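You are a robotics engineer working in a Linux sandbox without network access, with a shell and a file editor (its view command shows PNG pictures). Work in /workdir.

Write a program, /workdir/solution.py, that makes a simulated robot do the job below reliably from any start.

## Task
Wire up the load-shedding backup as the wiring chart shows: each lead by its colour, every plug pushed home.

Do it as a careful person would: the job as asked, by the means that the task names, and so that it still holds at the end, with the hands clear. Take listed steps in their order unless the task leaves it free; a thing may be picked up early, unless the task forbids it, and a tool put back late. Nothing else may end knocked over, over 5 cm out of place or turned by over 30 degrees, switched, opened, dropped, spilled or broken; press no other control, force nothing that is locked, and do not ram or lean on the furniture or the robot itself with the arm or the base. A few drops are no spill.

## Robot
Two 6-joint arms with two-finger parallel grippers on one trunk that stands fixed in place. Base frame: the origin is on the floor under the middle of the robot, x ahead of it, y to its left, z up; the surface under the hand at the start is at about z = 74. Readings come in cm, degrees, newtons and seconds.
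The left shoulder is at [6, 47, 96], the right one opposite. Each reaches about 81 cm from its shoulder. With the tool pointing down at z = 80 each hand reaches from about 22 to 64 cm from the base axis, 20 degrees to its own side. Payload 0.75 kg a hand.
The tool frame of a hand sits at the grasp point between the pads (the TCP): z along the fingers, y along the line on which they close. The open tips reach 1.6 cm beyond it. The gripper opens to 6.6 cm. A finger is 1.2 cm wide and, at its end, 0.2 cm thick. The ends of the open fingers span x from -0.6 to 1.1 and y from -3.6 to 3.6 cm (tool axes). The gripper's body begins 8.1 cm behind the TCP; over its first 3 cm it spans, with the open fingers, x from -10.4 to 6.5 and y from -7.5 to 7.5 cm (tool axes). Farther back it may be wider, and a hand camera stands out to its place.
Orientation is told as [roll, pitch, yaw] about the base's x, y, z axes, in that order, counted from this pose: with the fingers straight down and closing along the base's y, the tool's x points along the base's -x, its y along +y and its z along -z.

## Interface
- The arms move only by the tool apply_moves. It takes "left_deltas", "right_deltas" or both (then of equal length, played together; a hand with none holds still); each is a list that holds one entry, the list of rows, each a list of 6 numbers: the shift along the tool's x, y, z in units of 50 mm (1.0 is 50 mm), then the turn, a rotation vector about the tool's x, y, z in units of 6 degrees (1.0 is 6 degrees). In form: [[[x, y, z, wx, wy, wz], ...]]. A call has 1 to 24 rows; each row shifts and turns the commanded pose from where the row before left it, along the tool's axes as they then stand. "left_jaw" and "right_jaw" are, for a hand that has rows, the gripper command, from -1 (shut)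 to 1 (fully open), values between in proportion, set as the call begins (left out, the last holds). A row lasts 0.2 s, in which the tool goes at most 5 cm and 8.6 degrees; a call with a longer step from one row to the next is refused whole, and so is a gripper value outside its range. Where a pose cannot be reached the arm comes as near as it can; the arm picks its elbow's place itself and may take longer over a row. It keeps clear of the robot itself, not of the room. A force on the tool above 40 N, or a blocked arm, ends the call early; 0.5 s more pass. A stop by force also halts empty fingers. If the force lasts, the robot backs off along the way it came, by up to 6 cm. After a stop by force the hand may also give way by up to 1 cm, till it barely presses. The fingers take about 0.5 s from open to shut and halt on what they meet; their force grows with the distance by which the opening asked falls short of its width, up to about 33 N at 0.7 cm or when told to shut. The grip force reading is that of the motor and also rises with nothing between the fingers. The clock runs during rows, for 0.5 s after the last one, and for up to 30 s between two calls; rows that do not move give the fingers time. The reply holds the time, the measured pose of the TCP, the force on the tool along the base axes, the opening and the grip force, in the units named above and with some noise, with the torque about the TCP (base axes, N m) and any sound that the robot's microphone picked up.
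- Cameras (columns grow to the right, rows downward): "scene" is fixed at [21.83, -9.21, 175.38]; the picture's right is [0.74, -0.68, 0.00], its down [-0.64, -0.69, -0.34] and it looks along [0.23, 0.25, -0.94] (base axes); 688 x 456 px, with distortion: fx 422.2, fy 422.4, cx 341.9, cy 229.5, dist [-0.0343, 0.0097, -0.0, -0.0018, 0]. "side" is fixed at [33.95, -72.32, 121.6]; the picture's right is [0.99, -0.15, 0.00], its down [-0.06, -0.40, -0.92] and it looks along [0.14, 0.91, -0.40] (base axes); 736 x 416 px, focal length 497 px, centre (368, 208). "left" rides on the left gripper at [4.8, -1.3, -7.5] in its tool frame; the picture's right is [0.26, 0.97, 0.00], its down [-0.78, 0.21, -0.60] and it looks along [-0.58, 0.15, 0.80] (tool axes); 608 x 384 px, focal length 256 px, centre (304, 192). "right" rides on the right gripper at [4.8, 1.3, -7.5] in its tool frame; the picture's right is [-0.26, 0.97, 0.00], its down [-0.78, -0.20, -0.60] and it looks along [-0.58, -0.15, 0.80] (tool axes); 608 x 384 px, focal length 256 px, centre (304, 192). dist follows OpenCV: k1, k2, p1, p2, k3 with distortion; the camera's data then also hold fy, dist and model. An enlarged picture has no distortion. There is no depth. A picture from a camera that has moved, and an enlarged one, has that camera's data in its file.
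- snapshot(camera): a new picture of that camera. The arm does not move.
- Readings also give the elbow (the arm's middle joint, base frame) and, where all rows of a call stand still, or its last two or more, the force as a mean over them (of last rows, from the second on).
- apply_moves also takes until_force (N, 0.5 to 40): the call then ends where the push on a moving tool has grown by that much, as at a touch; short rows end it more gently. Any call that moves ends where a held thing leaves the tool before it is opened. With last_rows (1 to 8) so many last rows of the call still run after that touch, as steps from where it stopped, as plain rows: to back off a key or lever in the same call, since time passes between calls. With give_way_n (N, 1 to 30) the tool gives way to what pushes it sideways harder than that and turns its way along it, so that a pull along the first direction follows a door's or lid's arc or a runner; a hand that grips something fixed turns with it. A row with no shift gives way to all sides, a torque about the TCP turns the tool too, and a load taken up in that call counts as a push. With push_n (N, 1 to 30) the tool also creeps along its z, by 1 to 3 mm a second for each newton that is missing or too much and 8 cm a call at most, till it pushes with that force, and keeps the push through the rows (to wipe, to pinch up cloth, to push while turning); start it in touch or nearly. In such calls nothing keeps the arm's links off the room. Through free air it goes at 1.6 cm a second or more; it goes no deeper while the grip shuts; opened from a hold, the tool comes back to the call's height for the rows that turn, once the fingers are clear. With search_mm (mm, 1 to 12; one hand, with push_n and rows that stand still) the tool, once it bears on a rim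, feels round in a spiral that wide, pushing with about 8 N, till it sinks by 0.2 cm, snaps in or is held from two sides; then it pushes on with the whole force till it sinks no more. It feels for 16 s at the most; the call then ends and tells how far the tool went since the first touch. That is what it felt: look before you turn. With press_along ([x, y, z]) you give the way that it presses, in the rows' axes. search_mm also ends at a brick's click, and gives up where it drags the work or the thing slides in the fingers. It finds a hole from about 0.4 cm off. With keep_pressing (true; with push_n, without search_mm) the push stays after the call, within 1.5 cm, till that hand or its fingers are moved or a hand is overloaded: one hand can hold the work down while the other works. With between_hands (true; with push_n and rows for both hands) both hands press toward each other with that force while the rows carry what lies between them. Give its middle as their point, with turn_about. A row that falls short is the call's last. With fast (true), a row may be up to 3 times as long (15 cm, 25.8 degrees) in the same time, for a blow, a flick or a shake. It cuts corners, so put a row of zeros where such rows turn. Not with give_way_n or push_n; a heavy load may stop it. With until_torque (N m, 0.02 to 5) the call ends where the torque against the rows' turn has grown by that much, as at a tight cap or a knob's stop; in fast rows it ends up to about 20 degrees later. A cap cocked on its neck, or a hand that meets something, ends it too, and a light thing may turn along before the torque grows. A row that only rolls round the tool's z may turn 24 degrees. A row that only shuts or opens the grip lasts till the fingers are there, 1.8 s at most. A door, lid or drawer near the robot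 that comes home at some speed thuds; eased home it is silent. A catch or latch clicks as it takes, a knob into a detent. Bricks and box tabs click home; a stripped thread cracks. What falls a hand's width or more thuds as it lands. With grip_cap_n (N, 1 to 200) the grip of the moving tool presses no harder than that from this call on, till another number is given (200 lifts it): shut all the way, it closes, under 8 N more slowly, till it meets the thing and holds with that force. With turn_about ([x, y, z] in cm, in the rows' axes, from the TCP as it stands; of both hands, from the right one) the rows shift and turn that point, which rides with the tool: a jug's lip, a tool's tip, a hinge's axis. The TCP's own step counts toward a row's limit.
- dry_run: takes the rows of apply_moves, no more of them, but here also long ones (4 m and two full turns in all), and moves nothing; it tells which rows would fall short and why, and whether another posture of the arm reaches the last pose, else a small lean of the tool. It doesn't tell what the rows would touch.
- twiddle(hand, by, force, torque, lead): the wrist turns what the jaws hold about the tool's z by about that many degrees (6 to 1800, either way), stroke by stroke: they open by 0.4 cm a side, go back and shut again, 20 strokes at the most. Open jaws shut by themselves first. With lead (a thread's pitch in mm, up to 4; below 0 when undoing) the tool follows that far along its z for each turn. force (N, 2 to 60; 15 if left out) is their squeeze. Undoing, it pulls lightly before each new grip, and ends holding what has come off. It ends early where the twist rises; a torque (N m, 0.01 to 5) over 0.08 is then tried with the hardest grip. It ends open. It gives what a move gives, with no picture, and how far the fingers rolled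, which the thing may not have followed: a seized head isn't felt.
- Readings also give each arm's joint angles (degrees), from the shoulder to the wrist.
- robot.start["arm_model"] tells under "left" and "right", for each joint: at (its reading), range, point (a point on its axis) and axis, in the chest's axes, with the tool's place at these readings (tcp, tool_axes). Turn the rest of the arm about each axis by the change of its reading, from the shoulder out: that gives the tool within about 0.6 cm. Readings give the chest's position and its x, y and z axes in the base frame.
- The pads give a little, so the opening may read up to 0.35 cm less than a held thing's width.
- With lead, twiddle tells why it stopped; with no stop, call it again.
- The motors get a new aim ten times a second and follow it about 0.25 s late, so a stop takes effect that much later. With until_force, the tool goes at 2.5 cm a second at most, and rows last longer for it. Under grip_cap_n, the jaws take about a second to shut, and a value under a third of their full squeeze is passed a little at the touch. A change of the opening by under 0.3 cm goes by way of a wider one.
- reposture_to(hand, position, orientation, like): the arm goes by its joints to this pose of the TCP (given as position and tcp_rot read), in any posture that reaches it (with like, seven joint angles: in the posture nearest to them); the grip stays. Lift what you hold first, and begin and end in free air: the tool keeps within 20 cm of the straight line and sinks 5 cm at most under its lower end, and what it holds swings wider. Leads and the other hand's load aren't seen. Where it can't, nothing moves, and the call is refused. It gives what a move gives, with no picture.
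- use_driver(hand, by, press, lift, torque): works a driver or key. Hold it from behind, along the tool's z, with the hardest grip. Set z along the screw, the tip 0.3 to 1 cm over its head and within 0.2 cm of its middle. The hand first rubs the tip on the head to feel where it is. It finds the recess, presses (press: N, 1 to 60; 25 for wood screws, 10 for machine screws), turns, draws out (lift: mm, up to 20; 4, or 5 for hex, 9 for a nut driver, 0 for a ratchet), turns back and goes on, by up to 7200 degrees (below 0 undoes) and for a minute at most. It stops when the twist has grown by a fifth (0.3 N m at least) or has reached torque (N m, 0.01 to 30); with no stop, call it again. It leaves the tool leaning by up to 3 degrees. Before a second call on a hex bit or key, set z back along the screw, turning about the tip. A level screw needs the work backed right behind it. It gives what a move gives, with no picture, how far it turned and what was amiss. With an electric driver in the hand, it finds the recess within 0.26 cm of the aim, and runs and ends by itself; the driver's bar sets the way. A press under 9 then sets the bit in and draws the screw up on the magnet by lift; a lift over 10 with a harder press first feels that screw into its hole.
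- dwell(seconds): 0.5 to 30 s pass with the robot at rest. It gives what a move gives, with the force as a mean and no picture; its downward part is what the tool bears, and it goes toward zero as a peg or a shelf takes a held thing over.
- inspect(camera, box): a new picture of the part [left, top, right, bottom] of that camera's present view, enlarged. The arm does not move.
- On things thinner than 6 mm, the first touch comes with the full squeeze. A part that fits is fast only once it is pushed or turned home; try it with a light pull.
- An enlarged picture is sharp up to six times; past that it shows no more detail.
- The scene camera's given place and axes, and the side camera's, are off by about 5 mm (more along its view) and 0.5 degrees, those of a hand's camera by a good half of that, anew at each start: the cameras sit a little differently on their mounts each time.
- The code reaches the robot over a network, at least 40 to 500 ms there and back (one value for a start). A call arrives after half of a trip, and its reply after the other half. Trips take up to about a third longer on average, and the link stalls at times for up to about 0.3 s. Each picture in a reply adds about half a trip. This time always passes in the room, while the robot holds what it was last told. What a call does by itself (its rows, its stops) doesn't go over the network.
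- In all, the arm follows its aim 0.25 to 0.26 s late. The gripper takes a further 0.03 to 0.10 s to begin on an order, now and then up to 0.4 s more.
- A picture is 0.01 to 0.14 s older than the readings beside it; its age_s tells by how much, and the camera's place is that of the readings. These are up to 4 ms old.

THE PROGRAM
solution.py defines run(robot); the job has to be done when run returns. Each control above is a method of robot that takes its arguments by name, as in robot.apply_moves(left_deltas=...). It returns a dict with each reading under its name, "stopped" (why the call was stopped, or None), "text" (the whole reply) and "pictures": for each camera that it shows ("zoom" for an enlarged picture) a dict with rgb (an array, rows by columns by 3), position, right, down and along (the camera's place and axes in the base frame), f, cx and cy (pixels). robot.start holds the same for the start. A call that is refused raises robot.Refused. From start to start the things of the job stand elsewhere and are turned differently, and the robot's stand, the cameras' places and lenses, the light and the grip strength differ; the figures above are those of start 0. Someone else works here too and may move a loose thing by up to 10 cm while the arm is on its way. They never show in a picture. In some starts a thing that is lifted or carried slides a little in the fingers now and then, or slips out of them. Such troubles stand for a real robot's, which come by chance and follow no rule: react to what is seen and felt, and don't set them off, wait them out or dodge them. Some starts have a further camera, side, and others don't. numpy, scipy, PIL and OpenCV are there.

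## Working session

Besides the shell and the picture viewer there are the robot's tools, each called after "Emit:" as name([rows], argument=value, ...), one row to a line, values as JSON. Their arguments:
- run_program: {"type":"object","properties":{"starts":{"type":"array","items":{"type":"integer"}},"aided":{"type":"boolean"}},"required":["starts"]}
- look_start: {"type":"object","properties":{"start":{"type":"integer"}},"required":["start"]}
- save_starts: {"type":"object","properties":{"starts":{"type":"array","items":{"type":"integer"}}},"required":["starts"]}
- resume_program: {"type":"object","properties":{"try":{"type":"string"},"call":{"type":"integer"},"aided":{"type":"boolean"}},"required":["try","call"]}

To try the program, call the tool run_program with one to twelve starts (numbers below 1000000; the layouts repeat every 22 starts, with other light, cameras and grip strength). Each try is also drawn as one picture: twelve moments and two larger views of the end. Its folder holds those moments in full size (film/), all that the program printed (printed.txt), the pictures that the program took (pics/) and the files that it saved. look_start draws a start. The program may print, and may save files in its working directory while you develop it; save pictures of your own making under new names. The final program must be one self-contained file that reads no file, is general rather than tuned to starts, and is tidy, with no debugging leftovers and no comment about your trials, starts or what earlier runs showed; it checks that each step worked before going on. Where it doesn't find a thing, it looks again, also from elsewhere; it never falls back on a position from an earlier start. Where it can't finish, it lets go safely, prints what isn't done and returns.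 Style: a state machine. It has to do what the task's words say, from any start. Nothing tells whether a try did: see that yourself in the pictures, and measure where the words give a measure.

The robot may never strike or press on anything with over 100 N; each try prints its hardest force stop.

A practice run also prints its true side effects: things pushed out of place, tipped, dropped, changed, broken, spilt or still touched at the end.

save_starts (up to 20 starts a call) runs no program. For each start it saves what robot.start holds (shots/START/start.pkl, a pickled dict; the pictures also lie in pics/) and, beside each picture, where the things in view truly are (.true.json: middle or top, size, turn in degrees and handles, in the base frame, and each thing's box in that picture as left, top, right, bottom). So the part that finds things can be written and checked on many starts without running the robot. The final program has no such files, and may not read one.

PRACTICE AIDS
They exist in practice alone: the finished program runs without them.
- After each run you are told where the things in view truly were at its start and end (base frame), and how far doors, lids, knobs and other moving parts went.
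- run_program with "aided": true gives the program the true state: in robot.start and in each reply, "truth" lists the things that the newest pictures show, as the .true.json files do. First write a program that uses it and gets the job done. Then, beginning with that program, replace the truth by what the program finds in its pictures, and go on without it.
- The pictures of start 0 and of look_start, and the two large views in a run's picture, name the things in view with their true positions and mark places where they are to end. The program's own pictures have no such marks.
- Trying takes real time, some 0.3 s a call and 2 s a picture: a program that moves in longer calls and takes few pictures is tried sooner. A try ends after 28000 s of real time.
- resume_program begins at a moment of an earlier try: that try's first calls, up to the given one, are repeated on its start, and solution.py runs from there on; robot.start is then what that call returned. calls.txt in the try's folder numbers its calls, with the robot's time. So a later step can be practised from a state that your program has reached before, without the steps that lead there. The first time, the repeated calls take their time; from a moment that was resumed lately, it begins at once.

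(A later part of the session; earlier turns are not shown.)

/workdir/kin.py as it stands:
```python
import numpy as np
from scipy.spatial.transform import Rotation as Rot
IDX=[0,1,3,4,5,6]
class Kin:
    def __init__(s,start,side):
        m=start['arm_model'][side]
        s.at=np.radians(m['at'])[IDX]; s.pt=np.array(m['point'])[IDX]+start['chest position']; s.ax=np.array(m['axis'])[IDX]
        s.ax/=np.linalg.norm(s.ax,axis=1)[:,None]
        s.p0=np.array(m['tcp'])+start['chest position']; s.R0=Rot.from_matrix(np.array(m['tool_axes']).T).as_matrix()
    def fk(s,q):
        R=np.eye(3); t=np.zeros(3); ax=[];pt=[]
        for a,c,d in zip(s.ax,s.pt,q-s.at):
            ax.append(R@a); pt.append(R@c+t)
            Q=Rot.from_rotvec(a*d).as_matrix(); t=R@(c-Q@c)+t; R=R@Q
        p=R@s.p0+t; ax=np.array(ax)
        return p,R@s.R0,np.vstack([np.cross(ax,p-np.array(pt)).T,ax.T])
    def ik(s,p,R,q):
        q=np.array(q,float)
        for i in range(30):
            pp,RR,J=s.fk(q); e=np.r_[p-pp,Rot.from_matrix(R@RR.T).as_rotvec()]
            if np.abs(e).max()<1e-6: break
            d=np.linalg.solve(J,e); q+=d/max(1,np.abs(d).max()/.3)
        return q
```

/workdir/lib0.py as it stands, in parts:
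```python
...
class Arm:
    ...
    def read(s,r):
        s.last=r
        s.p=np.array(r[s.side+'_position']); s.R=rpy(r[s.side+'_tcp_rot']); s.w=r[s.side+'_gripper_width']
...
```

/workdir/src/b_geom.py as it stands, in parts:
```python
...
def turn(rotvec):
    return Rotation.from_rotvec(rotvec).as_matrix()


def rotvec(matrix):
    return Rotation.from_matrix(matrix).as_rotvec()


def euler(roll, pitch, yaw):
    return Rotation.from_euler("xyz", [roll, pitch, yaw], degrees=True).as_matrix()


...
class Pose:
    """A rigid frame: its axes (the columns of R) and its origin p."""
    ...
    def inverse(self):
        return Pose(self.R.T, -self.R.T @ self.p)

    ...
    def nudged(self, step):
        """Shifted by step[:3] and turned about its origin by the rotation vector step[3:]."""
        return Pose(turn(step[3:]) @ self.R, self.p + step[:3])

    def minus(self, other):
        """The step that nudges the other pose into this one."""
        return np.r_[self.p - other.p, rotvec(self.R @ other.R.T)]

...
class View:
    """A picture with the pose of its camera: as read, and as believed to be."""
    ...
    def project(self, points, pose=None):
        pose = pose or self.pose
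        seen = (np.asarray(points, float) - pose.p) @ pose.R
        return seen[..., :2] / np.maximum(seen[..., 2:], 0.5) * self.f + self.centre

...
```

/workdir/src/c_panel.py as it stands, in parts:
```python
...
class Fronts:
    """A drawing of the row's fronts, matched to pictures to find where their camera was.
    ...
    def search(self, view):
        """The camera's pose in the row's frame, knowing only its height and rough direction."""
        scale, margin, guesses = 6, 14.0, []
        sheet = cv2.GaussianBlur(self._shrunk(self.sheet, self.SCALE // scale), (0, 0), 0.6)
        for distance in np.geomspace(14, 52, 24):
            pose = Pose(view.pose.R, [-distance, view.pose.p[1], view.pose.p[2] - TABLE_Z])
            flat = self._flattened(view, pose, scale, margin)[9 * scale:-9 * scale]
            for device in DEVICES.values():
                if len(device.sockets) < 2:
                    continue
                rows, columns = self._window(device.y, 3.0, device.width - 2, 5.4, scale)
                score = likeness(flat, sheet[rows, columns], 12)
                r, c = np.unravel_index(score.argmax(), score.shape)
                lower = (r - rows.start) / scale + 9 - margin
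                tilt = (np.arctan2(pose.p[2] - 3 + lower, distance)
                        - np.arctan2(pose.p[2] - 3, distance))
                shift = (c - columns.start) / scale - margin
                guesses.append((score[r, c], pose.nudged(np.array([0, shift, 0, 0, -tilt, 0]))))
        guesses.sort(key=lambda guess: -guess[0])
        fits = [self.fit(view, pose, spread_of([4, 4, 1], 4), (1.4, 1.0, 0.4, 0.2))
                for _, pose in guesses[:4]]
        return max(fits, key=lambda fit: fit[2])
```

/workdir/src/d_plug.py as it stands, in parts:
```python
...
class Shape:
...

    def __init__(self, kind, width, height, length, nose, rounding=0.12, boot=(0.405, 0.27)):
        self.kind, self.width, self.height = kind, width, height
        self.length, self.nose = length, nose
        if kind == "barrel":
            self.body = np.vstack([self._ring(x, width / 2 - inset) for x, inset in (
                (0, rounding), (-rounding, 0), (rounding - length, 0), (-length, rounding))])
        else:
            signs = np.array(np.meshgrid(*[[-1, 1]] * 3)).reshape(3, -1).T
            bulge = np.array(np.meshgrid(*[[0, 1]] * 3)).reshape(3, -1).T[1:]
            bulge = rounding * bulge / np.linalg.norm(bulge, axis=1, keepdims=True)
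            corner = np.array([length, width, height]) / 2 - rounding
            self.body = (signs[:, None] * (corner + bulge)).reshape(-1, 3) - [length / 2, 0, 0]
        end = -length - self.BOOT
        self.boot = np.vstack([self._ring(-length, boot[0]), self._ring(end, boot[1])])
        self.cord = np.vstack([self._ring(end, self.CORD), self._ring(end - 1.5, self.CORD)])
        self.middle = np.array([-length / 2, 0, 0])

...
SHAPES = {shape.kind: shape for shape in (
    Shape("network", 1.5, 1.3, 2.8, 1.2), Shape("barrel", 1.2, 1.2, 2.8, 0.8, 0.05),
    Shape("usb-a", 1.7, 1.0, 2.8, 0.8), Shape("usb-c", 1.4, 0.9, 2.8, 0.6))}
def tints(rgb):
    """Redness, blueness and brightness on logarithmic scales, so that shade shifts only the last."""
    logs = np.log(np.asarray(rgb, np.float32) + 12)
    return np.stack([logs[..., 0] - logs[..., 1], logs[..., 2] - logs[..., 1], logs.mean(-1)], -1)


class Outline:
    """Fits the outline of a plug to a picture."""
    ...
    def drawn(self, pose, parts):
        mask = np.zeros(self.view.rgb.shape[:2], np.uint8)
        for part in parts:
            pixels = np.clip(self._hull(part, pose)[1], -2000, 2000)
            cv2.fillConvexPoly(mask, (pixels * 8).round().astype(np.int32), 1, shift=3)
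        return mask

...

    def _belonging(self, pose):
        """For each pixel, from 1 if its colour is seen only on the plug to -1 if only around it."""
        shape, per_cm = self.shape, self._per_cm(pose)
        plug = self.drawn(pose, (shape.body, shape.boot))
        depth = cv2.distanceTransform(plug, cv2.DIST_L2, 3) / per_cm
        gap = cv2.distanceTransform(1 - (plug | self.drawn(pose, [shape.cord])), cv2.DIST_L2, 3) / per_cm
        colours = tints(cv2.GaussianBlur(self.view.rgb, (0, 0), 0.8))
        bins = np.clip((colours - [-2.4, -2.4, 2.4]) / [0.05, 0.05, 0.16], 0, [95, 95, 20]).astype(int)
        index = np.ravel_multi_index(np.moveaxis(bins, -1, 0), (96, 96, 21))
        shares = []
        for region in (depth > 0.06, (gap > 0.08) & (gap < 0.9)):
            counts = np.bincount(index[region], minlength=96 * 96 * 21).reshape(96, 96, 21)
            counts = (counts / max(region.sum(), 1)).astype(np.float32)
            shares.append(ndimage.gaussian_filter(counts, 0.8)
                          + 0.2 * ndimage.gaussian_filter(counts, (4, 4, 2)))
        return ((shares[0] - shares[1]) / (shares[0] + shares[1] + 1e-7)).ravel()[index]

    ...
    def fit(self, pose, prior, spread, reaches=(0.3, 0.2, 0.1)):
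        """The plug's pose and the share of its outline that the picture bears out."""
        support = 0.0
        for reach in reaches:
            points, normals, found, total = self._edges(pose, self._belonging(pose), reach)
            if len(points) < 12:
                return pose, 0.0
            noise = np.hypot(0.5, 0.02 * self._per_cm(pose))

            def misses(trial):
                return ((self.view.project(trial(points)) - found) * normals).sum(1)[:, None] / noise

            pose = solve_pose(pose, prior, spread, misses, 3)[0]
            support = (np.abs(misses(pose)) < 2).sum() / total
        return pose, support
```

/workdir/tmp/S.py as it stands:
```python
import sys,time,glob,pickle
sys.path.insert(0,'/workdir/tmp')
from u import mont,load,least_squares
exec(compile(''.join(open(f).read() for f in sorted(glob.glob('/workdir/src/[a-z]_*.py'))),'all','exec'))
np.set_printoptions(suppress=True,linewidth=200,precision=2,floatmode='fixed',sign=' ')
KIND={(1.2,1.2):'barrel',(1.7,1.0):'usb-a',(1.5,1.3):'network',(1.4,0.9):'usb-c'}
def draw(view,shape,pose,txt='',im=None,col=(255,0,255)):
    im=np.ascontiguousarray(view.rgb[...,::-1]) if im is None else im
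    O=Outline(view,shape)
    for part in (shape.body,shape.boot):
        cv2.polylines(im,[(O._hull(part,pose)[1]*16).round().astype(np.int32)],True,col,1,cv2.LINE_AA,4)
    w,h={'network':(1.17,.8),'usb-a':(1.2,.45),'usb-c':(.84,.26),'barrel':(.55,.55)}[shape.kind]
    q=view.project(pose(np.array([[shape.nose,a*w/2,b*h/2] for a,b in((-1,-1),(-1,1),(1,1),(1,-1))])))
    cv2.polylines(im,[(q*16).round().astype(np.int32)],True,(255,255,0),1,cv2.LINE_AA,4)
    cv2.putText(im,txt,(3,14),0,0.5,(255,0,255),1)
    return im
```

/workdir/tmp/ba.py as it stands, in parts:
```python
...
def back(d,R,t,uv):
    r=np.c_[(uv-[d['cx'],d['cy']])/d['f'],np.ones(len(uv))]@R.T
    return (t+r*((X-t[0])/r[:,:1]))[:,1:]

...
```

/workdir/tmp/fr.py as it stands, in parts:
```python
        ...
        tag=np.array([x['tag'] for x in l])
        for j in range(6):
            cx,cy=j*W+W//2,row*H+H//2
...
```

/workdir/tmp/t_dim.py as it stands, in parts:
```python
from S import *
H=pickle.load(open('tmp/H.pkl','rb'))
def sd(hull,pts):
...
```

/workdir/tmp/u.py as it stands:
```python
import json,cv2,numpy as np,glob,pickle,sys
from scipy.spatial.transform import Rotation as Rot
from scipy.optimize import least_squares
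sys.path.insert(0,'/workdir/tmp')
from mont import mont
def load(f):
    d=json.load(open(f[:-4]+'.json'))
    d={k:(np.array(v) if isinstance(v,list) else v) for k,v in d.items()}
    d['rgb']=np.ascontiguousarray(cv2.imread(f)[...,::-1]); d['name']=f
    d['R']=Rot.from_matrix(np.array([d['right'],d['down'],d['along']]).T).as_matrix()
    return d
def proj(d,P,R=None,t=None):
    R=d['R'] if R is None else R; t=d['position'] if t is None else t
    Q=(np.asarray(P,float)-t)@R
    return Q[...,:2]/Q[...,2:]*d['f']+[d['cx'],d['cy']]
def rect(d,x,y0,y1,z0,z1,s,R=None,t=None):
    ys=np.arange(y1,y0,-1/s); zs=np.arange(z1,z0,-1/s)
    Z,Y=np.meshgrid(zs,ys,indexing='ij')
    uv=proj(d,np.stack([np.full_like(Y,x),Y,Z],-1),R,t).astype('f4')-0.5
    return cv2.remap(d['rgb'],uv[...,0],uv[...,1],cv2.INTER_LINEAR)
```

View /workdir/tmp/o.png

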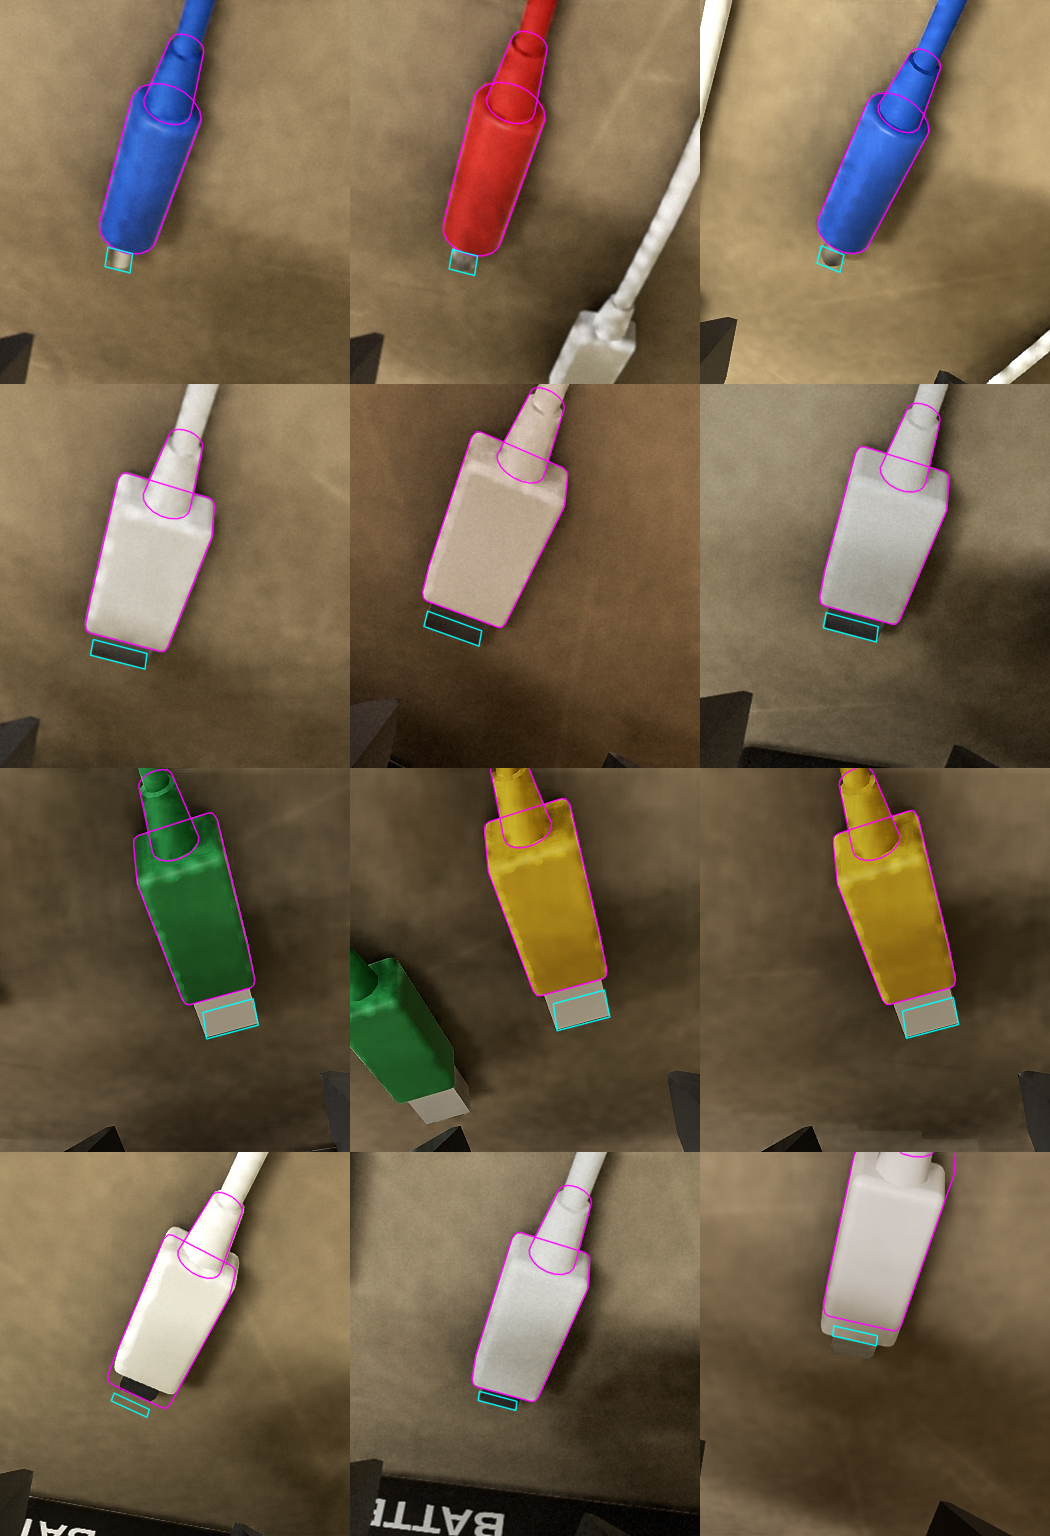

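```bash
cd /workdir && cat > tmp/t_col.py <<'E'
from S import *
H=pickle.load(open('tmp/H.pkl','rb'))
im=np.full((700,1400,3),255,np.uint8); col={'red':(0,0,255),'blue':(255,0,0),'green':(0,160,0),'yellow':(0,200,230),'white':(200,0,200),'t':(90,90,90)}
rng=np.random.default_rng(0); meds=[]
def put(T,c,n):
    T=T[rng.integers(0,len(T),n)]
    for u,v,w in T:
        cv2.circle(im,(int(350+u*170),int(380-v*170)),0,col[c]); 
        if c in('white','t','yellow'): cv2.circle(im,(int(1050+v*400),int(300-w*200)),0,col[c])
for s,i,k,c,pic,R,p,QR,Qp,sup,t in H:
    if sup<.85: continue
    v=View(pic); v.pose=Pose(R,p); sh=SHAPES[k]; O=Outline(v,sh); Q=Pose(QR,Qp)
    T=tints(cv2.GaussianBlur(v.rgb,(0,0),1)); med=np.median(T.reshape(-1,3),0); meds.append(med); T-=med
    d=O.drawn(Q,(sh.body,sh.boot)); put(T[cv2.erode(d,np.ones((5,5)))>0],c,600)
    d=O.drawn(Q,(sh.body,sh.boot,sh.cord)); put(T[(cv2.dilate(d,np.ones((81,81)))>0)&(cv2.dilate(d,np.ones((5,5)))==0)],'t',1000)
for k in np.arange(-2,2.1,.5):
    cv2.line(im,(int(350+k*170),0),(int(350+k*170),700),(220,220,220)); cv2.line(im,(0,int(380-k*170)),(700,int(380-k*170)),(220,220,220))
    cv2.line(im,(700,int(300-k*200)),(1400,int(300-k*200)),(220,220,220))
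for k in np.arange(-.8,.9,.2): cv2.line(im,(int(1050+k*400),0),(int(1050+k*400),700),(220,220,220) if abs(k)>.01 else (0,0,0))
print(np.percentile(meds,[0,10,50,90,100],axis=0))
cv2.imwrite('tmp/o.png',im)
E
python3 tmp/t_col.py
```

```text
[[ 0.11 -0.39  4.20]
 [ 0.12 -0.37  4.33]
 [ 0.16 -0.33  4.58]
 [ 0.20 -0.26  4.86]
 [ 0.26 -0.23  5.00]]
```

View /workdir/tmp/o.png

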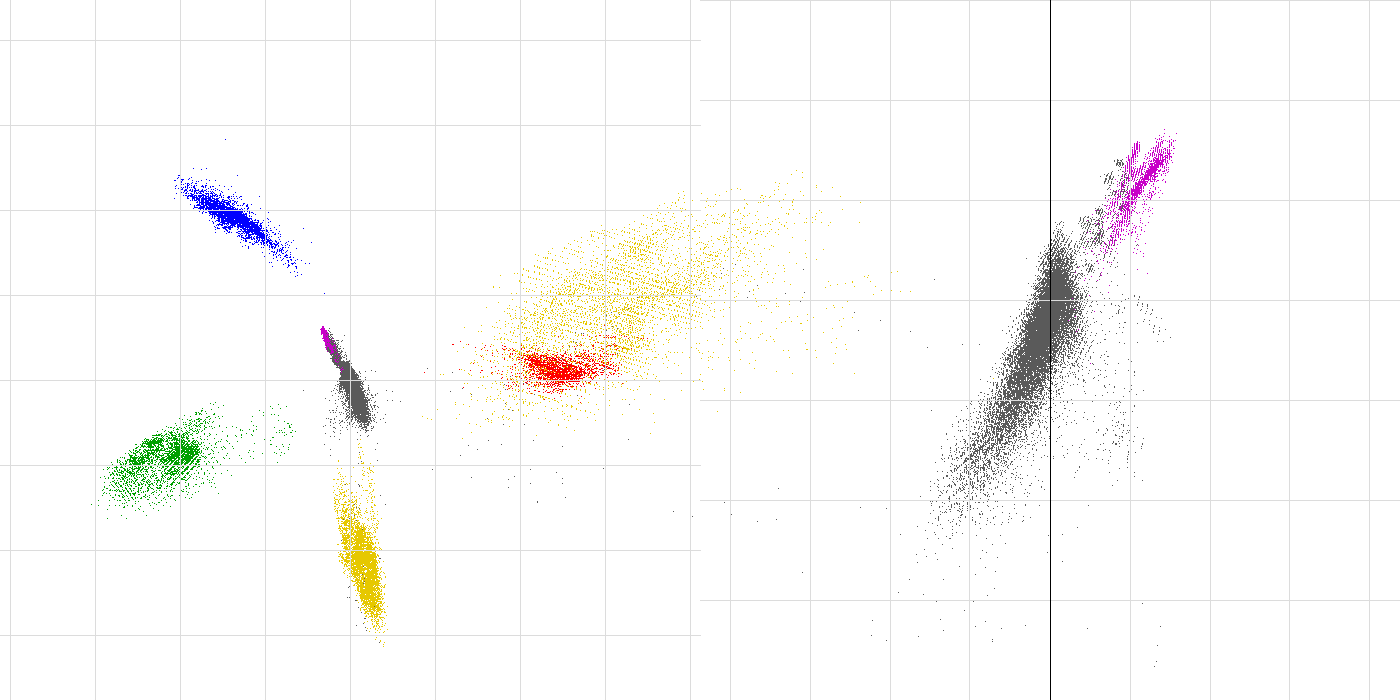

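```bash
cd /workdir && cat > tmp/t_q.py <<'E'
from S import *
st=pickle.load(open('shots/0/start.pkl','rb'))
for k,v in st['arm_model']['left'].items(): print(k,v)
for s in [0,1,2,4,11,14,17,18]:
    st,L=pickle.load(open(f'runs/010_start{s}/log.pkl','rb'))
    for l in L:
        if l['tag']=='hover' and (abs(l['q'][5])<22 or abs(l['q'][4])>80): print(s,l['side'][0],l['p'],l['truth']['yaw']+90,l['q'])
E
python3 tmp/t_q.py; cat runs/010_start*/printed.txt | head
```

```text
at [18.19, 5.45, 0.0, 80.56, 0.06, 94.72, 18.07]
range [[-175.0, 175.0], [-104.0, 70.0], [0.0, 0.0], [2.0, 178.0], [-175.0, 175.0], [-105.0, 126.0], [-175.0, 175.0]]
point [[6.0, 47.0, -4.8], [6.0, 47.0, 0.0], [6.0, 47.0, 0.0], [14.34, 44.26, 29.3], [33.29, 38.03, 30.69], [42.77, 34.92, 31.39], [42.64, 34.95, 20.92]]
axis [[0.0, 0.0, -1.0], [0.3122, 0.95, 0.0], [0.0, 0.0, 0.0], [0.3122, 0.95, 0.0], [-0.9477, 0.3114, -0.0697], [0.3123, 0.95, -0.0011], [0.0123, -0.0029, 0.9999]]
slides [False, False, False, False, False, False, False]
tcp [42.53, 34.97, 11.42]
tool_axes [[-0.9999, 0.0015, 0.0115], [0.0015, 1.0, 0.0029], [-0.0115, 0.0029, -0.9999]]
0 l [ 47.48  43.12  80.78] 7.0 [8.9, 18.0, 0.0, 126.6, -44.3, 10.5, 58.0]
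1 r [ 45.70 -35.28  80.68] 0.0 [21.1, 18.0, 0.0, 126.8, -50.5, 12.5, 69.3]
2 l [ 40.18  22.06  80.63] -34.0 [36.7, 18.6, 0.0, 125.8, -11.2, 6.8, 13.6]
2 r [ 43.44 -33.50  80.52] 2.0 [24.9, 16.4, 0.0, 130.0, -56.4, 12.2, 76.7]
4 l [ 48.55  20.76  80.32] -11.0 [36.2, 29.6, 0.0, 105.6, -32.4, 21.5, 53.0]
11 l [ 47.69  37.15  80.58] 7.0 [18.6, 20.2, 0.0, 122.9, -47.7, 15.6, 70.1]
14 l [ 41.44  36.69  80.52] -21.0 [13.8, 12.6, 0.0, 137.3, 70.4, 4.7, -77.0]
14 l [ 38.23  28.21  80.63] -21.0 [33.4, 12.9, 0.0, 136.4, -69.4, 6.4, 80.8]
17 l [ 49.03  32.84  80.78] 2.0 [23.0, 22.8, 0.0, 117.4, -40.0, 17.0, 61.6]
17 r [ 37.77 -39.76  80.57] 32.0 [4.7, 8.3, 0.0, 145.1, 88.4, 13.3, -113.4]
18 l [ 39.55  32.01  80.40] -27.0 [22.8, 12.5, 0.0, 137.5, 52.9, 2.9, -57.0]
18 l [ 35.63  23.95  80.51] -27.0 [41.6, 13.5, 0.0, 135.3, -62.0, 7.9, 75.5]
18 r [ 37.98 -21.21  80.73] 38.0 [38.8, 17.0, 0.0, 128.7, 0.8, 5.3, -0.1]
18 r [ 44.00 -28.66  80.79] 38.0 [21.8, 18.6, 0.0, 125.5, 46.8, 11.5, -60.8]
```

```bash
cd /workdir && python3 - <<'E'
s=open('src/d_plug.py').read()
s=s.replace("rounding=0.12, boot=(0.405, 0.27)","rounding=0.14, boot=(0.405, 0.27)").replace("0.8, 0.05)","0.8, 0.04)")
s=s.replace("def _belonging(self, pose):","def _belonging(self, pose, doubt):")
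s=s.replace("for region in (depth > 0.06, (gap > 0.08) & (gap < 0.9)):","for region in (depth > 0.8 * doubt, (gap > doubt) & (gap < 1.0)):")
s=s.replace("self._belonging(pose), reach)","self._belonging(pose, reach), reach)")
open('src/d_plug.py','w').write(s)
E
cat > src/f_arm.py <<'E'

# ---------------------------------------------------------------------------- the arms

class Chain:
    """The joints of one arm, from the model that the robot gives of itself."""
    JOINTS = [0, 1, 3, 4, 5, 6]

    def __init__(self, start, side):
        model = start["arm_model"][side]
        chest = Pose(np.transpose(start["chest axes"]), start["chest position"])
        self.zero = np.radians(model["at"])[self.JOINTS]
        self.points = chest(model["point"])[self.JOINTS]
        self.axes = (model["axis"] @ chest.R.T)[self.JOINTS]
        self.axes /= np.linalg.norm(self.axes, axis=1, keepdims=True)
        self.tool = chest @ Pose(turn(rotvec(np.transpose(model["tool_axes"]))), model["tcp"])

    def jacobian(self, angles):
        """How the tool shifts and turns with each joint."""
        link, axes, points = Pose(np.eye(3), np.zeros(3)), [], []
        for axis, point, angle in zip(self.axes, self.points, angles - self.zero):
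            axes.append(link.R @ axis)
            points.append(link(point))
            R = turn(axis * angle)
            link = link @ Pose(R, point - R @ point)
        return np.vstack([np.cross(axes, (link @ self.tool).p - points).T, np.transpose(axes)])


class Arm:
    """One arm, steered in the row's frame. It makes up for friction and for wrong readings."""
    PLAY = np.radians([0.2, 1.1, 0.5, 0.3, 0.3, 0.3])
    SAG = np.radians([0, -0.35, 0, 0, 0, 0])

    def __init__(self, robot, side):
        self.robot, self.side = robot, side
        self.chain = Chain(robot.start, side)
        self._take(robot.start)
        self.aim = self.read
        self.play, self.sag = self.PLAY.copy(), self.SAG.copy()
        self.twist, self.offset = np.eye(3), np.array([-55.0, 0.0, -TABLE_Z])
        self.camera = View(robot.start["pictures"][side])
        self.mount = self.read.inverse() @ self.camera.read

    def _take(self, reply):
        side = self.side
        self.read = Pose(euler(*reply[f"{side}_tcp_rot"]) @ FINGERS_DOWN, reply[f"{side}_position"])
        self.angles = np.radians(reply[f"{side}_joint angles"])[Chain.JOINTS]
        self.width = reply[f"{side}_gripper_width"]
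        self.force = np.array(reply[f"{side}_contact_force"])
        self.reply = reply

    # ---- where the hand is

    @property
    def pose(self):
        return Pose(self.twist @ self.read.R, self.read.p + self.offset)

    def as_read(self, pose):
        return Pose(self.twist.T @ pose.R, pose.p - self.offset)

    def correct(self, camera):
        """Learn from the camera's true pose how far the readings are off."""
        tool = camera @ self.mount.inverse()
        self.twist, self.offset = tool.R @ self.read.R.T, tool.p - self.read.p

    def look(self, at=None, zoom=1.0):
        """A picture from the hand's camera, enlarged around a point if one is given."""
        if at is None:
            picture = self.robot.snapshot(camera=self.side)["pictures"][self.side]
        else:
            whole = np.array(self.camera.rgb.shape[1::-1])
            size = whole / zoom
            corner = np.clip(self.camera.project(at, self.pose @ self.mount) - size / 2, 0, whole - size)
            box = np.r_[corner, corner + size].tolist()
            picture = self.robot.inspect(camera=self.side, box=box)["pictures"]["zoom"]
        view = View(picture)
        self.read = view.read @ self.mount.inverse()
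        view.pose = self.pose @ self.mount
        return view

    # ---- moving

    def _rows(self, aims, step):
        rows, here = [], self.aim
        for aim in aims:
            shift, swing = aim.p - here.p, rotvec(here.R.T @ aim.R)
            count = int(max(np.linalg.norm(shift) / step, np.degrees(np.linalg.norm(swing)) / 6)) + 1
            for k in range(count):
                axes = here.R @ turn(swing * k / count)
                rows.append((np.r_[shift @ axes / 5, np.degrees(swing) / 6] / count).tolist())
            here = aim
        return rows

    def _send(self, rows, aim, opening=None, **options):
        """Play the rows; returns why they were stopped, or None."""
        if opening is not None:
            options[f"{self.side}_jaw"] = float(np.clip(opening / 3.3 - 1, -1, 1))
        for first in range(0, len(rows), 24):
            self._take(self.robot.apply_moves(**{f"{self.side}_deltas": [rows[first:first + 24]]},
                                              **options))
            if self.reply["stopped"]:
                self.aim = self.read
                return self.reply["stopped"]
        self.aim = aim
        return None

    def go(self, *poses, step=3.0, **options):
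        """Move through the poses, to within the play of the joints."""
        aims = [self.as_read(pose) for pose in poses]
        return self._send(self._rows(aims, step), aims[-1], **options)

    def grip(self, opening):
        return self._send([[0.0] * 6] * 4, self.aim, opening)

    def _joint_step(self, step):
        """The joint changes for a small step of the tool, damped near the wrist's dead point."""
        scale = np.array([1, 1, 1, 20, 20, 20])
        slope = self.chain.jacobian(self.angles) * scale[:, None]
        return np.linalg.solve(slope.T @ slope + 0.2 * np.eye(6), slope.T @ (step * scale))

    def creep(self, pose, **options):
        """One short move, each joint's command set beyond its goal by what friction holds back."""
        before, goal = self.read, self.as_read(pose)
        wanted = self._joint_step(goal.minus(before))
        lead = self._joint_step(self.aim.minus(before)) - self.sag
        needed = np.abs(wanted) > np.radians(0.03)
        lead = np.where(needed, np.sign(wanted) * self.play, 0.8 * np.clip(lead, -self.play, self.play))
        aim = goal.nudged(self.chain.jacobian(self.angles) @ (lead + self.sag))
        stopped = self._send(self._rows([aim], 0.8), aim, **options)
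        if not stopped:
            moved = self._joint_step(self.read.minus(before))
            lead = self._joint_step(self.aim.minus(self.read)) - self.sag
            dragged = np.abs(moved) > np.radians(0.06)
            edge = np.where(dragged, np.sign(moved) * self.play, np.clip(lead, -self.play, self.play))
            self.sag += lead - edge
        return stopped

    def settle(self, pose, within=0.08, tries=5):
        """Creep till the tool is at the pose; returns how far off it still is."""
        for _ in range(tries):
            miss = pose.minus(self.pose)
            if np.linalg.norm(miss[:3]) < within and np.linalg.norm(miss[3:]) < np.radians(0.8):
                break
            if self.creep(pose):
                break
        return np.linalg.norm(pose.p - self.pose.p)
E
cat > build.sh <<'E'
#!/bin/bash
# build.sh [extra file]
cd /workdir; cat src/[a-y]_*.py ${1:-src/z_run.py} > solution.py; python3 -m py_compile solution.py && wc -l solution.py
E
chmod +x build.sh; mkdir -p exp; cat > exp/e1.py <<'E'

import pickle
np.set_printoptions(suppress=True,linewidth=200,precision=2,floatmode='fixed',sign=' ')
def tool(p,pitch,yaw=0): return Pose(euler(0,pitch,yaw)@FINGERS_DOWN,p)
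def run(robot):
    F=Fronts(); rng=np.random.default_rng(1); log=[]
    A=Arm(robot,'right')
    A.go(tool([-21,-20,18],-45)); v=A.look(); p,cov,n=F.search(v); A.correct(p); print(n,A.offset)
    for base in ([-4,-10,5],[-4,-30,5]):
        A.go(tool(np.add(base,[-3,0,3]),-30),opening=3.3); A.go(tool(base,-30))
        for k in range(7):
            g=tool(base+rng.uniform(-.4,.4,3),-30); print('goal',np.degrees(A.angles).round())
            for i in range(4):
                w=np.degrees(A._joint_step(A.as_read(g).minus(A.read))); b=A.read; a0=A.aim
                A.creep(g)
                m=np.degrees(A._joint_step(A.read.minus(b))); lead=np.degrees(A._joint_step(A.aim.minus(A.read)))
                log.append((w,m,lead))
                print('  err',A.pose.p-g.p,'want',w,'moved',m,'lead',lead)
    pickle.dump(log,open('log.pkl','wb'))
E
./build.sh exp/e1.py
```

```text
648 solution.py
```

Emit:
run_program(starts=[0])

```text
start 0: the program ran to its end; ended at 775 s after 563 calls; force stops 5, the hardest at 59 N; side effects: none; picture: runs/011_start0/film.png
truly, at the start (base frame, cm): blue lead middle [36.6, 37.5, 74.2]; blue plug middle [47.6, 43.4, 74.6], turned -83.0 degrees; blue plug middle [48.7, 34.3, 74.6], turned -83.0 degrees; white lead middle [35.6, 20.7, 74.2]; white plug middle [44.6, 27.9, 74.4], turned -81.0 degrees; white plug middle [48.9, 19.3, 74.5], turned -75.0 degrees; red lead middle [29.7, 18.4, 74.3]; red plug middle [40.6, 23.7, 74.6], turned -85.0 degrees; red plug middle [41.7, 16.6, 74.6], turned -77.0 degrees; green lead middle [38.1, -7.3, 74.3]; green plug middle [49.1, -1.1, 74.6], turned -82.0 degrees; green plug middle [50.4, -10.2, 74.6], turned -82.0 degrees; yellow lead middle [36.9, -12.3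, 74.3]; yellow plug middle [48.2, -6.5, 74.6], turned -84.0 degrees; yellow plug middle [49.1, -15.6, 74.6], turned -84.0 degrees
truly, at the end (base frame, cm): blue lead middle [36.6, 37.5, 74.2]; blue plug middle [47.6, 43.4, 74.6], turned -83.0 degrees; blue plug middle [48.7, 34.3, 74.6], turned -83.0 degrees; white lead middle [35.6, 20.7, 74.2]; white plug middle [44.6, 27.9, 74.4], turned -81.0 degrees; white plug middle [48.9, 19.3, 74.5], turned -75.0 degrees; red lead middle [29.7, 18.4, 74.3]; red plug middle [40.6, 23.7, 74.6], turned -85.0 degrees; red plug middle [41.7, 16.6, 74.6], turned -77.0 degrees; green lead middle [41.2, -7.8, 74.3]; green plug middle [49.1, -1.1, 74.6], turned -83.0 degrees; green plug middle [55.4, -7.6, 74.6], turned -76.0 degrees; yellow lead middle [38.6, -11.3, 74.3]; yellow plug middle [48.2, -6.4, 74.6], turned -86.0 degrees; yellow plug middle [51.7, -10.8, 74.6], turned -74.0 degrees
53.77]
goal [  54.00   10.00   37.00  142.00 -105.00 -173.00]
  err [  1.45 -22.54 -22.54] want [  22.30  131.64 -264.79  -25.70 -123.02  -41.64] moved [ 1.80 -3.22  3.90 -0.07  0.04  3.28] lead [ 2701.29   786.85 -2713.66 -1764.80 -2724.64   503.18]
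  err [ -0.78 -23.27 -22.55] want [  20.38  117.79 -232.45  -21.36 -107.73  -32.21] moved [ 2.64 -4.38  5.45 -0.47 -0.32  4.75] lead [ 2920.07   839.67 -2704.07 -1793.87 -2789.34   721.73]
  err [ -3.58 -24.91 -22.75] want [  17.37  104.48 -199.50  -16.34  -90.38  -23.81] moved [ 3.03 -6.11  7.02 -0.23 -0.71  5.63] lead [ 3288.45   972.61 -2770.36 -1901.11 -3022.91   703.61]
  err [ -7.65 -29.73 -23.66] want [  13.99   94.51 -170.12  -11.64  -73.08  -15.89] moved [  3.35 -11.88  11.69  -0.12  -1.62   6.31] lead [ 4363.88   959.27 -2483.23 -2262.33 -3369.32  1652.23]
goal [  64.00  -18.00   70.00  142.00 -105.00 -152.00]
  err [-13.01 -45.59 -24.34] want [  12.97   87.71 -135.73   -6.85  -50.69   -2.21] moved [-181.28  -15.19    4.39  110.73   17.83 -112.07] lead [ 16747.82   -176.98  -2028.45 -10288.70  -5003.63  10274.42]
  err [-13.38 -45.84 -24.46] want [ 504.07   78.81  -90.04 -303.16 -102.54  337.62] moved [-2.71 -1.36  1.12  1.89  1.12 -0.17] lead [ 19175.61   -138.13  -2142.66 -11912.20  -5170.70  11894.09]
  err [-17.37 -46.90 -23.88] want [ 622.87   77.97  -88.73 -383.06 -112.18  413.33] moved [-13.67  -6.26  -0.13  11.60   0.99 -17.96] lead [-29520.32    538.10  -2558.79  19923.86   3759.13 -17342.21]
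  err [-16.97 -45.60 -24.06] want [-652.49   91.59  -76.91  441.67  128.66 -344.07] moved [ 2.99  1.05  0.03  0.84  0.36  0.11] lead [-39907.20    637.00  -2604.03  26667.25   5517.96 -23605.07]
goal [  37.00  -50.00   86.00  162.00 -105.00 -176.00]
  err [-16.76 -45.45 -23.84] want [-831.50   93.11  -81.30  555.94  154.31 -456.48] moved [-1.40  1.26 -1.72  0.98 -0.27  0.75] lead [-36538.24    726.79  -2774.37  24757.34   4296.06 -21505.97]
  err [-15.50 -46.58 -20.81] want [-945.08   91.66  -83.18  637.94  159.96 -521.49] moved [ 2.72  2.92 -6.07 -7.03  0.25  2.51] lead [-31950.72    987.89  -2992.07  22931.72   5380.88 -16862.40]
  err [-14.48 -46.07 -20.76] want [-812.68   92.58  -83.74  591.12  175.89 -389.20] moved [ 0.32  1.99 -0.70 -0.98  0.19  0.28] lead [12749.54  1053.70 -3322.07 -8018.74 -5133.56  5994.26]
  err [-13.92 -46.46 -17.88] want [ 406.04   92.89  -97.43 -247.44 -115.87  233.27] moved [-0.69  3.77 -8.00 -1.66 -1.08 -1.64] lead [-2676.39  1257.18 -3545.17  2406.68 -1664.99 -2033.76]
```

```bash
cd /workdir && head -24 runs/011_start0/printed.txt | cut -c1-190; head -8 runs/011_start0/calls.txt
```

```text
0 [ -39.30  -30.00 -148.24]
goal [ 68.00  34.00  28.00 -37.00 100.00  55.00]
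  err [  1.16 -22.73 -36.68] want [   8.95  227.64 -496.90  -23.67  222.22 -154.61] moved [-0.05 -0.03 -1.12  0.06  0.16 -0.31] lead [   9.32  244.36 -527.67  -26.08  234.91 -163.50]
  err [  0.99 -22.54 -35.78] want [   9.12  243.57 -527.10  -25.75  234.56 -163.21] moved [  0.29   9.42 -20.37  -1.87   8.29  -6.47] lead [   20.69  1376.72 -2851.74  -239.49  1144.76  -914
  err [  0.53 -22.21 -35.31] want [   10.06   694.71 -1438.43  -120.52   577.83  -461.09] moved [ 0.63 -0.10 -0.64 -0.08 -0.27 -0.20] lead [   33.14  1605.33 -3353.53  -284.11  1297.58 -1083
  err [ -2.98  -9.35 -21.88] want [    9.94   718.62 -1486.74  -124.71   585.79  -478.45] moved [ -7.78  13.30 -17.41  49.10 -57.76 -56.04] lead [  24.88  254.42 -607.48  205.32  292.83 -248
goal [ 70.00  23.00  43.00 -27.00  35.00  39.00]
  err [ -2.69  -8.27 -20.50] want [  16.75  107.78 -258.10   43.00  204.61  -54.19] moved [  0.26  31.85 -65.96   8.73  33.36 -14.65] lead [   34.69  1765.66 -3680.65   571.26  1780.97  -909
  err [ -2.84  -8.55 -20.12] want [   14.54   512.32 -1066.20   132.08   566.60  -230.09] moved [ 0.13  0.41 -1.75  0.05  1.36 -0.18] lead [   40.71  2586.23 -5349.00   766.18  2567.90 -1266
  err [  2.05 -17.05 -25.28] want [   13.74   658.33 -1356.53   166.06   692.15  -294.62] moved [-16.11 -11.15  22.39  42.41  -4.47 -22.44] lead [  76.86  200.57 -597.63 -238.83  444.37  282
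  err [ -9.54 -19.66 -20.33] want [  32.88   68.72 -179.38 -140.33  155.53  136.49] moved [  20.66  142.67 -298.65  -25.46  158.23  -59.61] lead [   36.52  3581.25 -7313.18   -52.63  3228.96
goal [ 77.00  25.00  13.00 -28.00  91.00  50.00]
  err [  4.97  -8.33 -19.59] want [   -2.27   732.77 -1467.61   -14.86   646.89  -339.92] moved [  -8.71  437.22 -822.28 -426.06    2.99  568.21] lead [   72.88  1087.30 -2392.97 -1874.69  -
  err [ -7.20 -22.62 -22.47] want [  23.57  -23.36  -49.86 -282.05  -78.09  271.60] moved [   9.29  236.04 -492.69  -15.90  322.17  -23.62] lead [   62.76  2447.65 -5053.17  -113.02  2507.24
  err [-15.08 -14.26 -21.11] want [    7.21   726.20 -1452.32   -39.32   713.32  -220.82] moved [  5.60  -0.50  12.78   2.06 -36.14 -33.39] lead [  48.28  302.85 -740.26   97.66  458.58 -119
  err [-17.78 -14.03 -17.37] want [  -4.45  104.17 -220.42   26.79  162.78  -47.99] moved [   5.39   82.94 -171.37    1.76   83.26  -36.22] lead [    1.99  3471.26 -7101.78   376.56  3240.43
goal [ 87.00  25.00  15.00 -27.00  77.00  55.00]
  err [-13.13 -13.28 -15.33] want [  -15.33   724.71 -1458.95    70.34   681.62  -336.96] moved [ -9.64   4.96  -8.75  18.13  -5.05 -16.64] lead [    3.03  1847.43 -3824.40   182.08  1969.54
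  err [-13.20 -14.39 -13.77] want [   4.22  453.75 -917.58    2.47  504.15  -71.51] moved [-0.04  1.32 -5.73 -0.18  2.89 -0.29] lead [   -9.92  3311.27 -6758.05   300.77  3390.44  -700.92]
  err [-13.20 -14.33 -13.69] want [    4.06   686.32 -1380.04    19.28   718.58  -124.50] moved [-0.31  0.08 -0.17  0.97 -0.25 -0.54] lead [  -24.46  3280.75 -6667.39   275.97  3264.31  -632
  err [ -4.64 -12.71 -13.41] want [    4.13   737.26 -1479.70    15.70   753.82  -121.80] moved [-15.17 -30.03  76.78  52.49 -46.12 -46.87] lead [   17.30 -2278.14  4552.13   670.35 -2106.95
goal [ 59.00  32.00   9.00  27.00  55.00  20.00]
  err [  9.15 -20.08 -21.73] want [  30.87 -647.41 1280.11   79.96 -548.54 -270.64] moved [-19.14 -17.77  54.03  24.95  -5.61   5.77] lead [  39.18 -941.51 1786.54  154.05 -616.00 -531.87]
  err [ -3.20 -14.54 -29.32] want [  41.09 -343.37  631.85  -30.44 -178.68 -195.65] moved [ 27.47 -70.98 153.11 -42.13 -57.26  16.37] lead [    9.51 -2735.59  5411.46    16.02 -2729.97   164
1 2.4 s apply_moves
2 2.7 s snapshot
3 7.0 s apply_moves
4 8.1 s apply_moves
5 9.3 s apply_moves
6 10.6 s apply_moves
7 11.9 s apply_moves
8 12.9 s apply_moves
```

```bash
cd /workdir && python3 - <<'E'
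s=open('src/c_panel.py').read()
s=s.replace("[-distance, view.pose.p[1], view.pose.p[2] - TABLE_Z]","[-distance, *view.pose.p[1:]]")
open('src/c_panel.py','w').write(s)
s=open('src/f_arm.py').read()
s=s.replace("            self.sag += lead - edge\n","            self.sag = np.clip(self.sag + lead - edge, -np.radians(3), np.radians(3))\n")
open('src/f_arm.py','w').write(s)
s=open('exp/e1.py').read()
s=s.replace("A.correct(p); print(n,A.offset)","A.correct(p); print(n,A.offset); assert n>20")
s=s.replace("log.append((w,m,lead))","log.append((w,m,lead)); assert np.linalg.norm(A.pose.p-g.p)<2.5")
s=s.replace("range(7)","range(6)")
open('exp/e1.py','w').write(s)
E
sed -i 's/v=View(l\[.pic.\]); p,cov,n=F.search(v)/v=View(l["pic"]); v.pose=v.read.shifted([0,0,-74]); p,cov,n=F.search(v)/' tmp/t_fit.py; ./build.sh exp/e1.py
```

```text
648 solution.py
```

Emit:
run_program(starts=[0])

```text
start 0: the program crashed; ended at 15 s after 9 calls; force stops 0; side effects: none; picture: runs/012_start0/film.png
truly, at the start (base frame, cm): blue lead middle [36.6, 37.5, 74.2]; blue plug middle [47.6, 43.4, 74.6], turned -83.0 degrees; blue plug middle [48.7, 34.3, 74.6], turned -83.0 degrees; white lead middle [35.6, 20.7, 74.2]; white plug middle [44.6, 27.9, 74.4], turned -81.0 degrees; white plug middle [48.9, 19.3, 74.5], turned -75.0 degrees; red lead middle [29.7, 18.4, 74.3]; red plug middle [40.6, 23.7, 74.6], turned -85.0 degrees; red plug middle [41.7, 16.6, 74.6], turned -77.0 degrees; green lead middle [38.1, -7.3, 74.3]; green plug middle [49.1, -1.1, 74.6], turned -82.0 degrees; green plug middle [50.4, -10.2, 74.6], turned -82.0 degrees; yellow lead middle [36.9, -12.3, 74.3]; yellow plug middle [48.2, -6.5, 74.6], turned -84.0 degrees; yellow plug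 middle [49.1, -15.6, 74.6], turned -84.0 degrees
truly, at the end (base frame, cm): blue lead middle [36.6, 37.5, 74.2]; blue plug middle [47.6, 43.4, 74.6], turned -83.0 degrees; blue plug middle [48.7, 34.3, 74.6], turned -83.0 degrees; white lead middle [35.6, 20.7, 74.2]; white plug middle [44.6, 27.9, 74.4], turned -81.0 degrees; white plug middle [48.9, 19.3, 74.5], turned -75.0 degrees; red lead middle [29.7, 18.4, 74.3]; red plug middle [40.6, 23.7, 74.6], turned -85.0 degrees; red plug middle [41.7, 16.6, 74.6], turned -77.0 degrees; green lead middle [38.1, -7.3, 74.3]; green plug middle [49.1, -1.1, 74.6], turned -82.0 degrees; green plug middle [50.4, -10.2, 74.6], turned -82.0 degrees; yellow lead middle [36.9, -12.3, 74.3]; yellow plug middle [48.2, -6.5, 74.6], turned -84.0 degrees; yellow plug middle [49.1, -15.6, 74.6], turned -84.0 degrees; wiring chart middle [84.7, 7.7, 87.3], turned -84.0 degrees
55 [-58.74  -9.78 -74.33]
goal [ 50.00  70.00  27.00 -25.00  63.00  58.00]
  err [-0.22 -0.45  0.42] want [ 0.09  4.41 -7.58  0.60  3.21 -1.46] moved [-0.12 -0.12  0.74  0.12 -0.73  0.09] lead [ 0.41  5.20 -8.67  0.78  4.18 -1.80]
  err [-0.56 -0.81 -0.53] want [ 0.21  4.45 -8.18  0.48  3.88 -1.50] moved [ 0.10  0.32  0.95 -0.25  0.16 -0.25] lead [  0.94   8.12 -12.34   1.45   6.84  -3.58]
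  err [-0.88 -0.54 -0.55] want [ 0.11  3.92 -8.71  0.70  3.53 -1.17] moved [-0.01  0.29 -0.94  1.65  0.71 -1.58] lead [  1.06   8.02 -11.83   1.00   6.44  -2.78]
  err [-0.72 -0.72 -0.59] want [ 0.12  3.78 -8.07 -0.99  2.99  0.46] moved [ 0.11 -0.08  0.53 -1.37 -0.31  0.79] lead [  1.06   7.75 -11.66   0.79   6.32  -2.57]
goal [ 51.00  71.00  28.00 -25.00  63.00  57.00]
Traceback (most recent call last):
  File "solution.py", line 646, in run
    log.append((w,m,lead)); assert np.linalg.norm(A.pose.p-g.p)<2.5
                                   ^^^^^^^^^^^^^^^^^^^^^^^^^^^^^^^^
AssertionError
```

```bash
cd /workdir && cut -c1-190 runs/012_start0/printed.txt | sed 's/  */ /g' | head -46
```

```text
55 [-58.74 -9.78 -74.33]
goal [ 50.00 70.00 27.00 -25.00 63.00 58.00]
 err [-0.22 -0.45 0.42] want [ 0.09 4.41 -7.58 0.60 3.21 -1.46] moved [-0.12 -0.12 0.74 0.12 -0.73 0.09] lead [ 0.41 5.20 -8.67 0.78 4.18 -1.80]
 err [-0.56 -0.81 -0.53] want [ 0.21 4.45 -8.18 0.48 3.88 -1.50] moved [ 0.10 0.32 0.95 -0.25 0.16 -0.25] lead [ 0.94 8.12 -12.34 1.45 6.84 -3.58]
 err [-0.88 -0.54 -0.55] want [ 0.11 3.92 -8.71 0.70 3.53 -1.17] moved [-0.01 0.29 -0.94 1.65 0.71 -1.58] lead [ 1.06 8.02 -11.83 1.00 6.44 -2.78]
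 err [-0.72 -0.72 -0.59] want [ 0.12 3.78 -8.07 -0.99 2.99 0.46] moved [ 0.11 -0.08 0.53 -1.37 -0.31 0.79] lead [ 1.06 7.75 -11.66 0.79 6.32 -2.57]
goal [ 51.00 71.00 28.00 -25.00 63.00 57.00]
Traceback (most recent call last):
 File "solution.py", line 646, in run
 log.append((w,m,lead)); assert np.linalg.norm(A.pose.p-g.p)<2.5
 ^^^^^^^^^^^^^^^^^^^^^^^^^^^^^^^^
AssertionError
```

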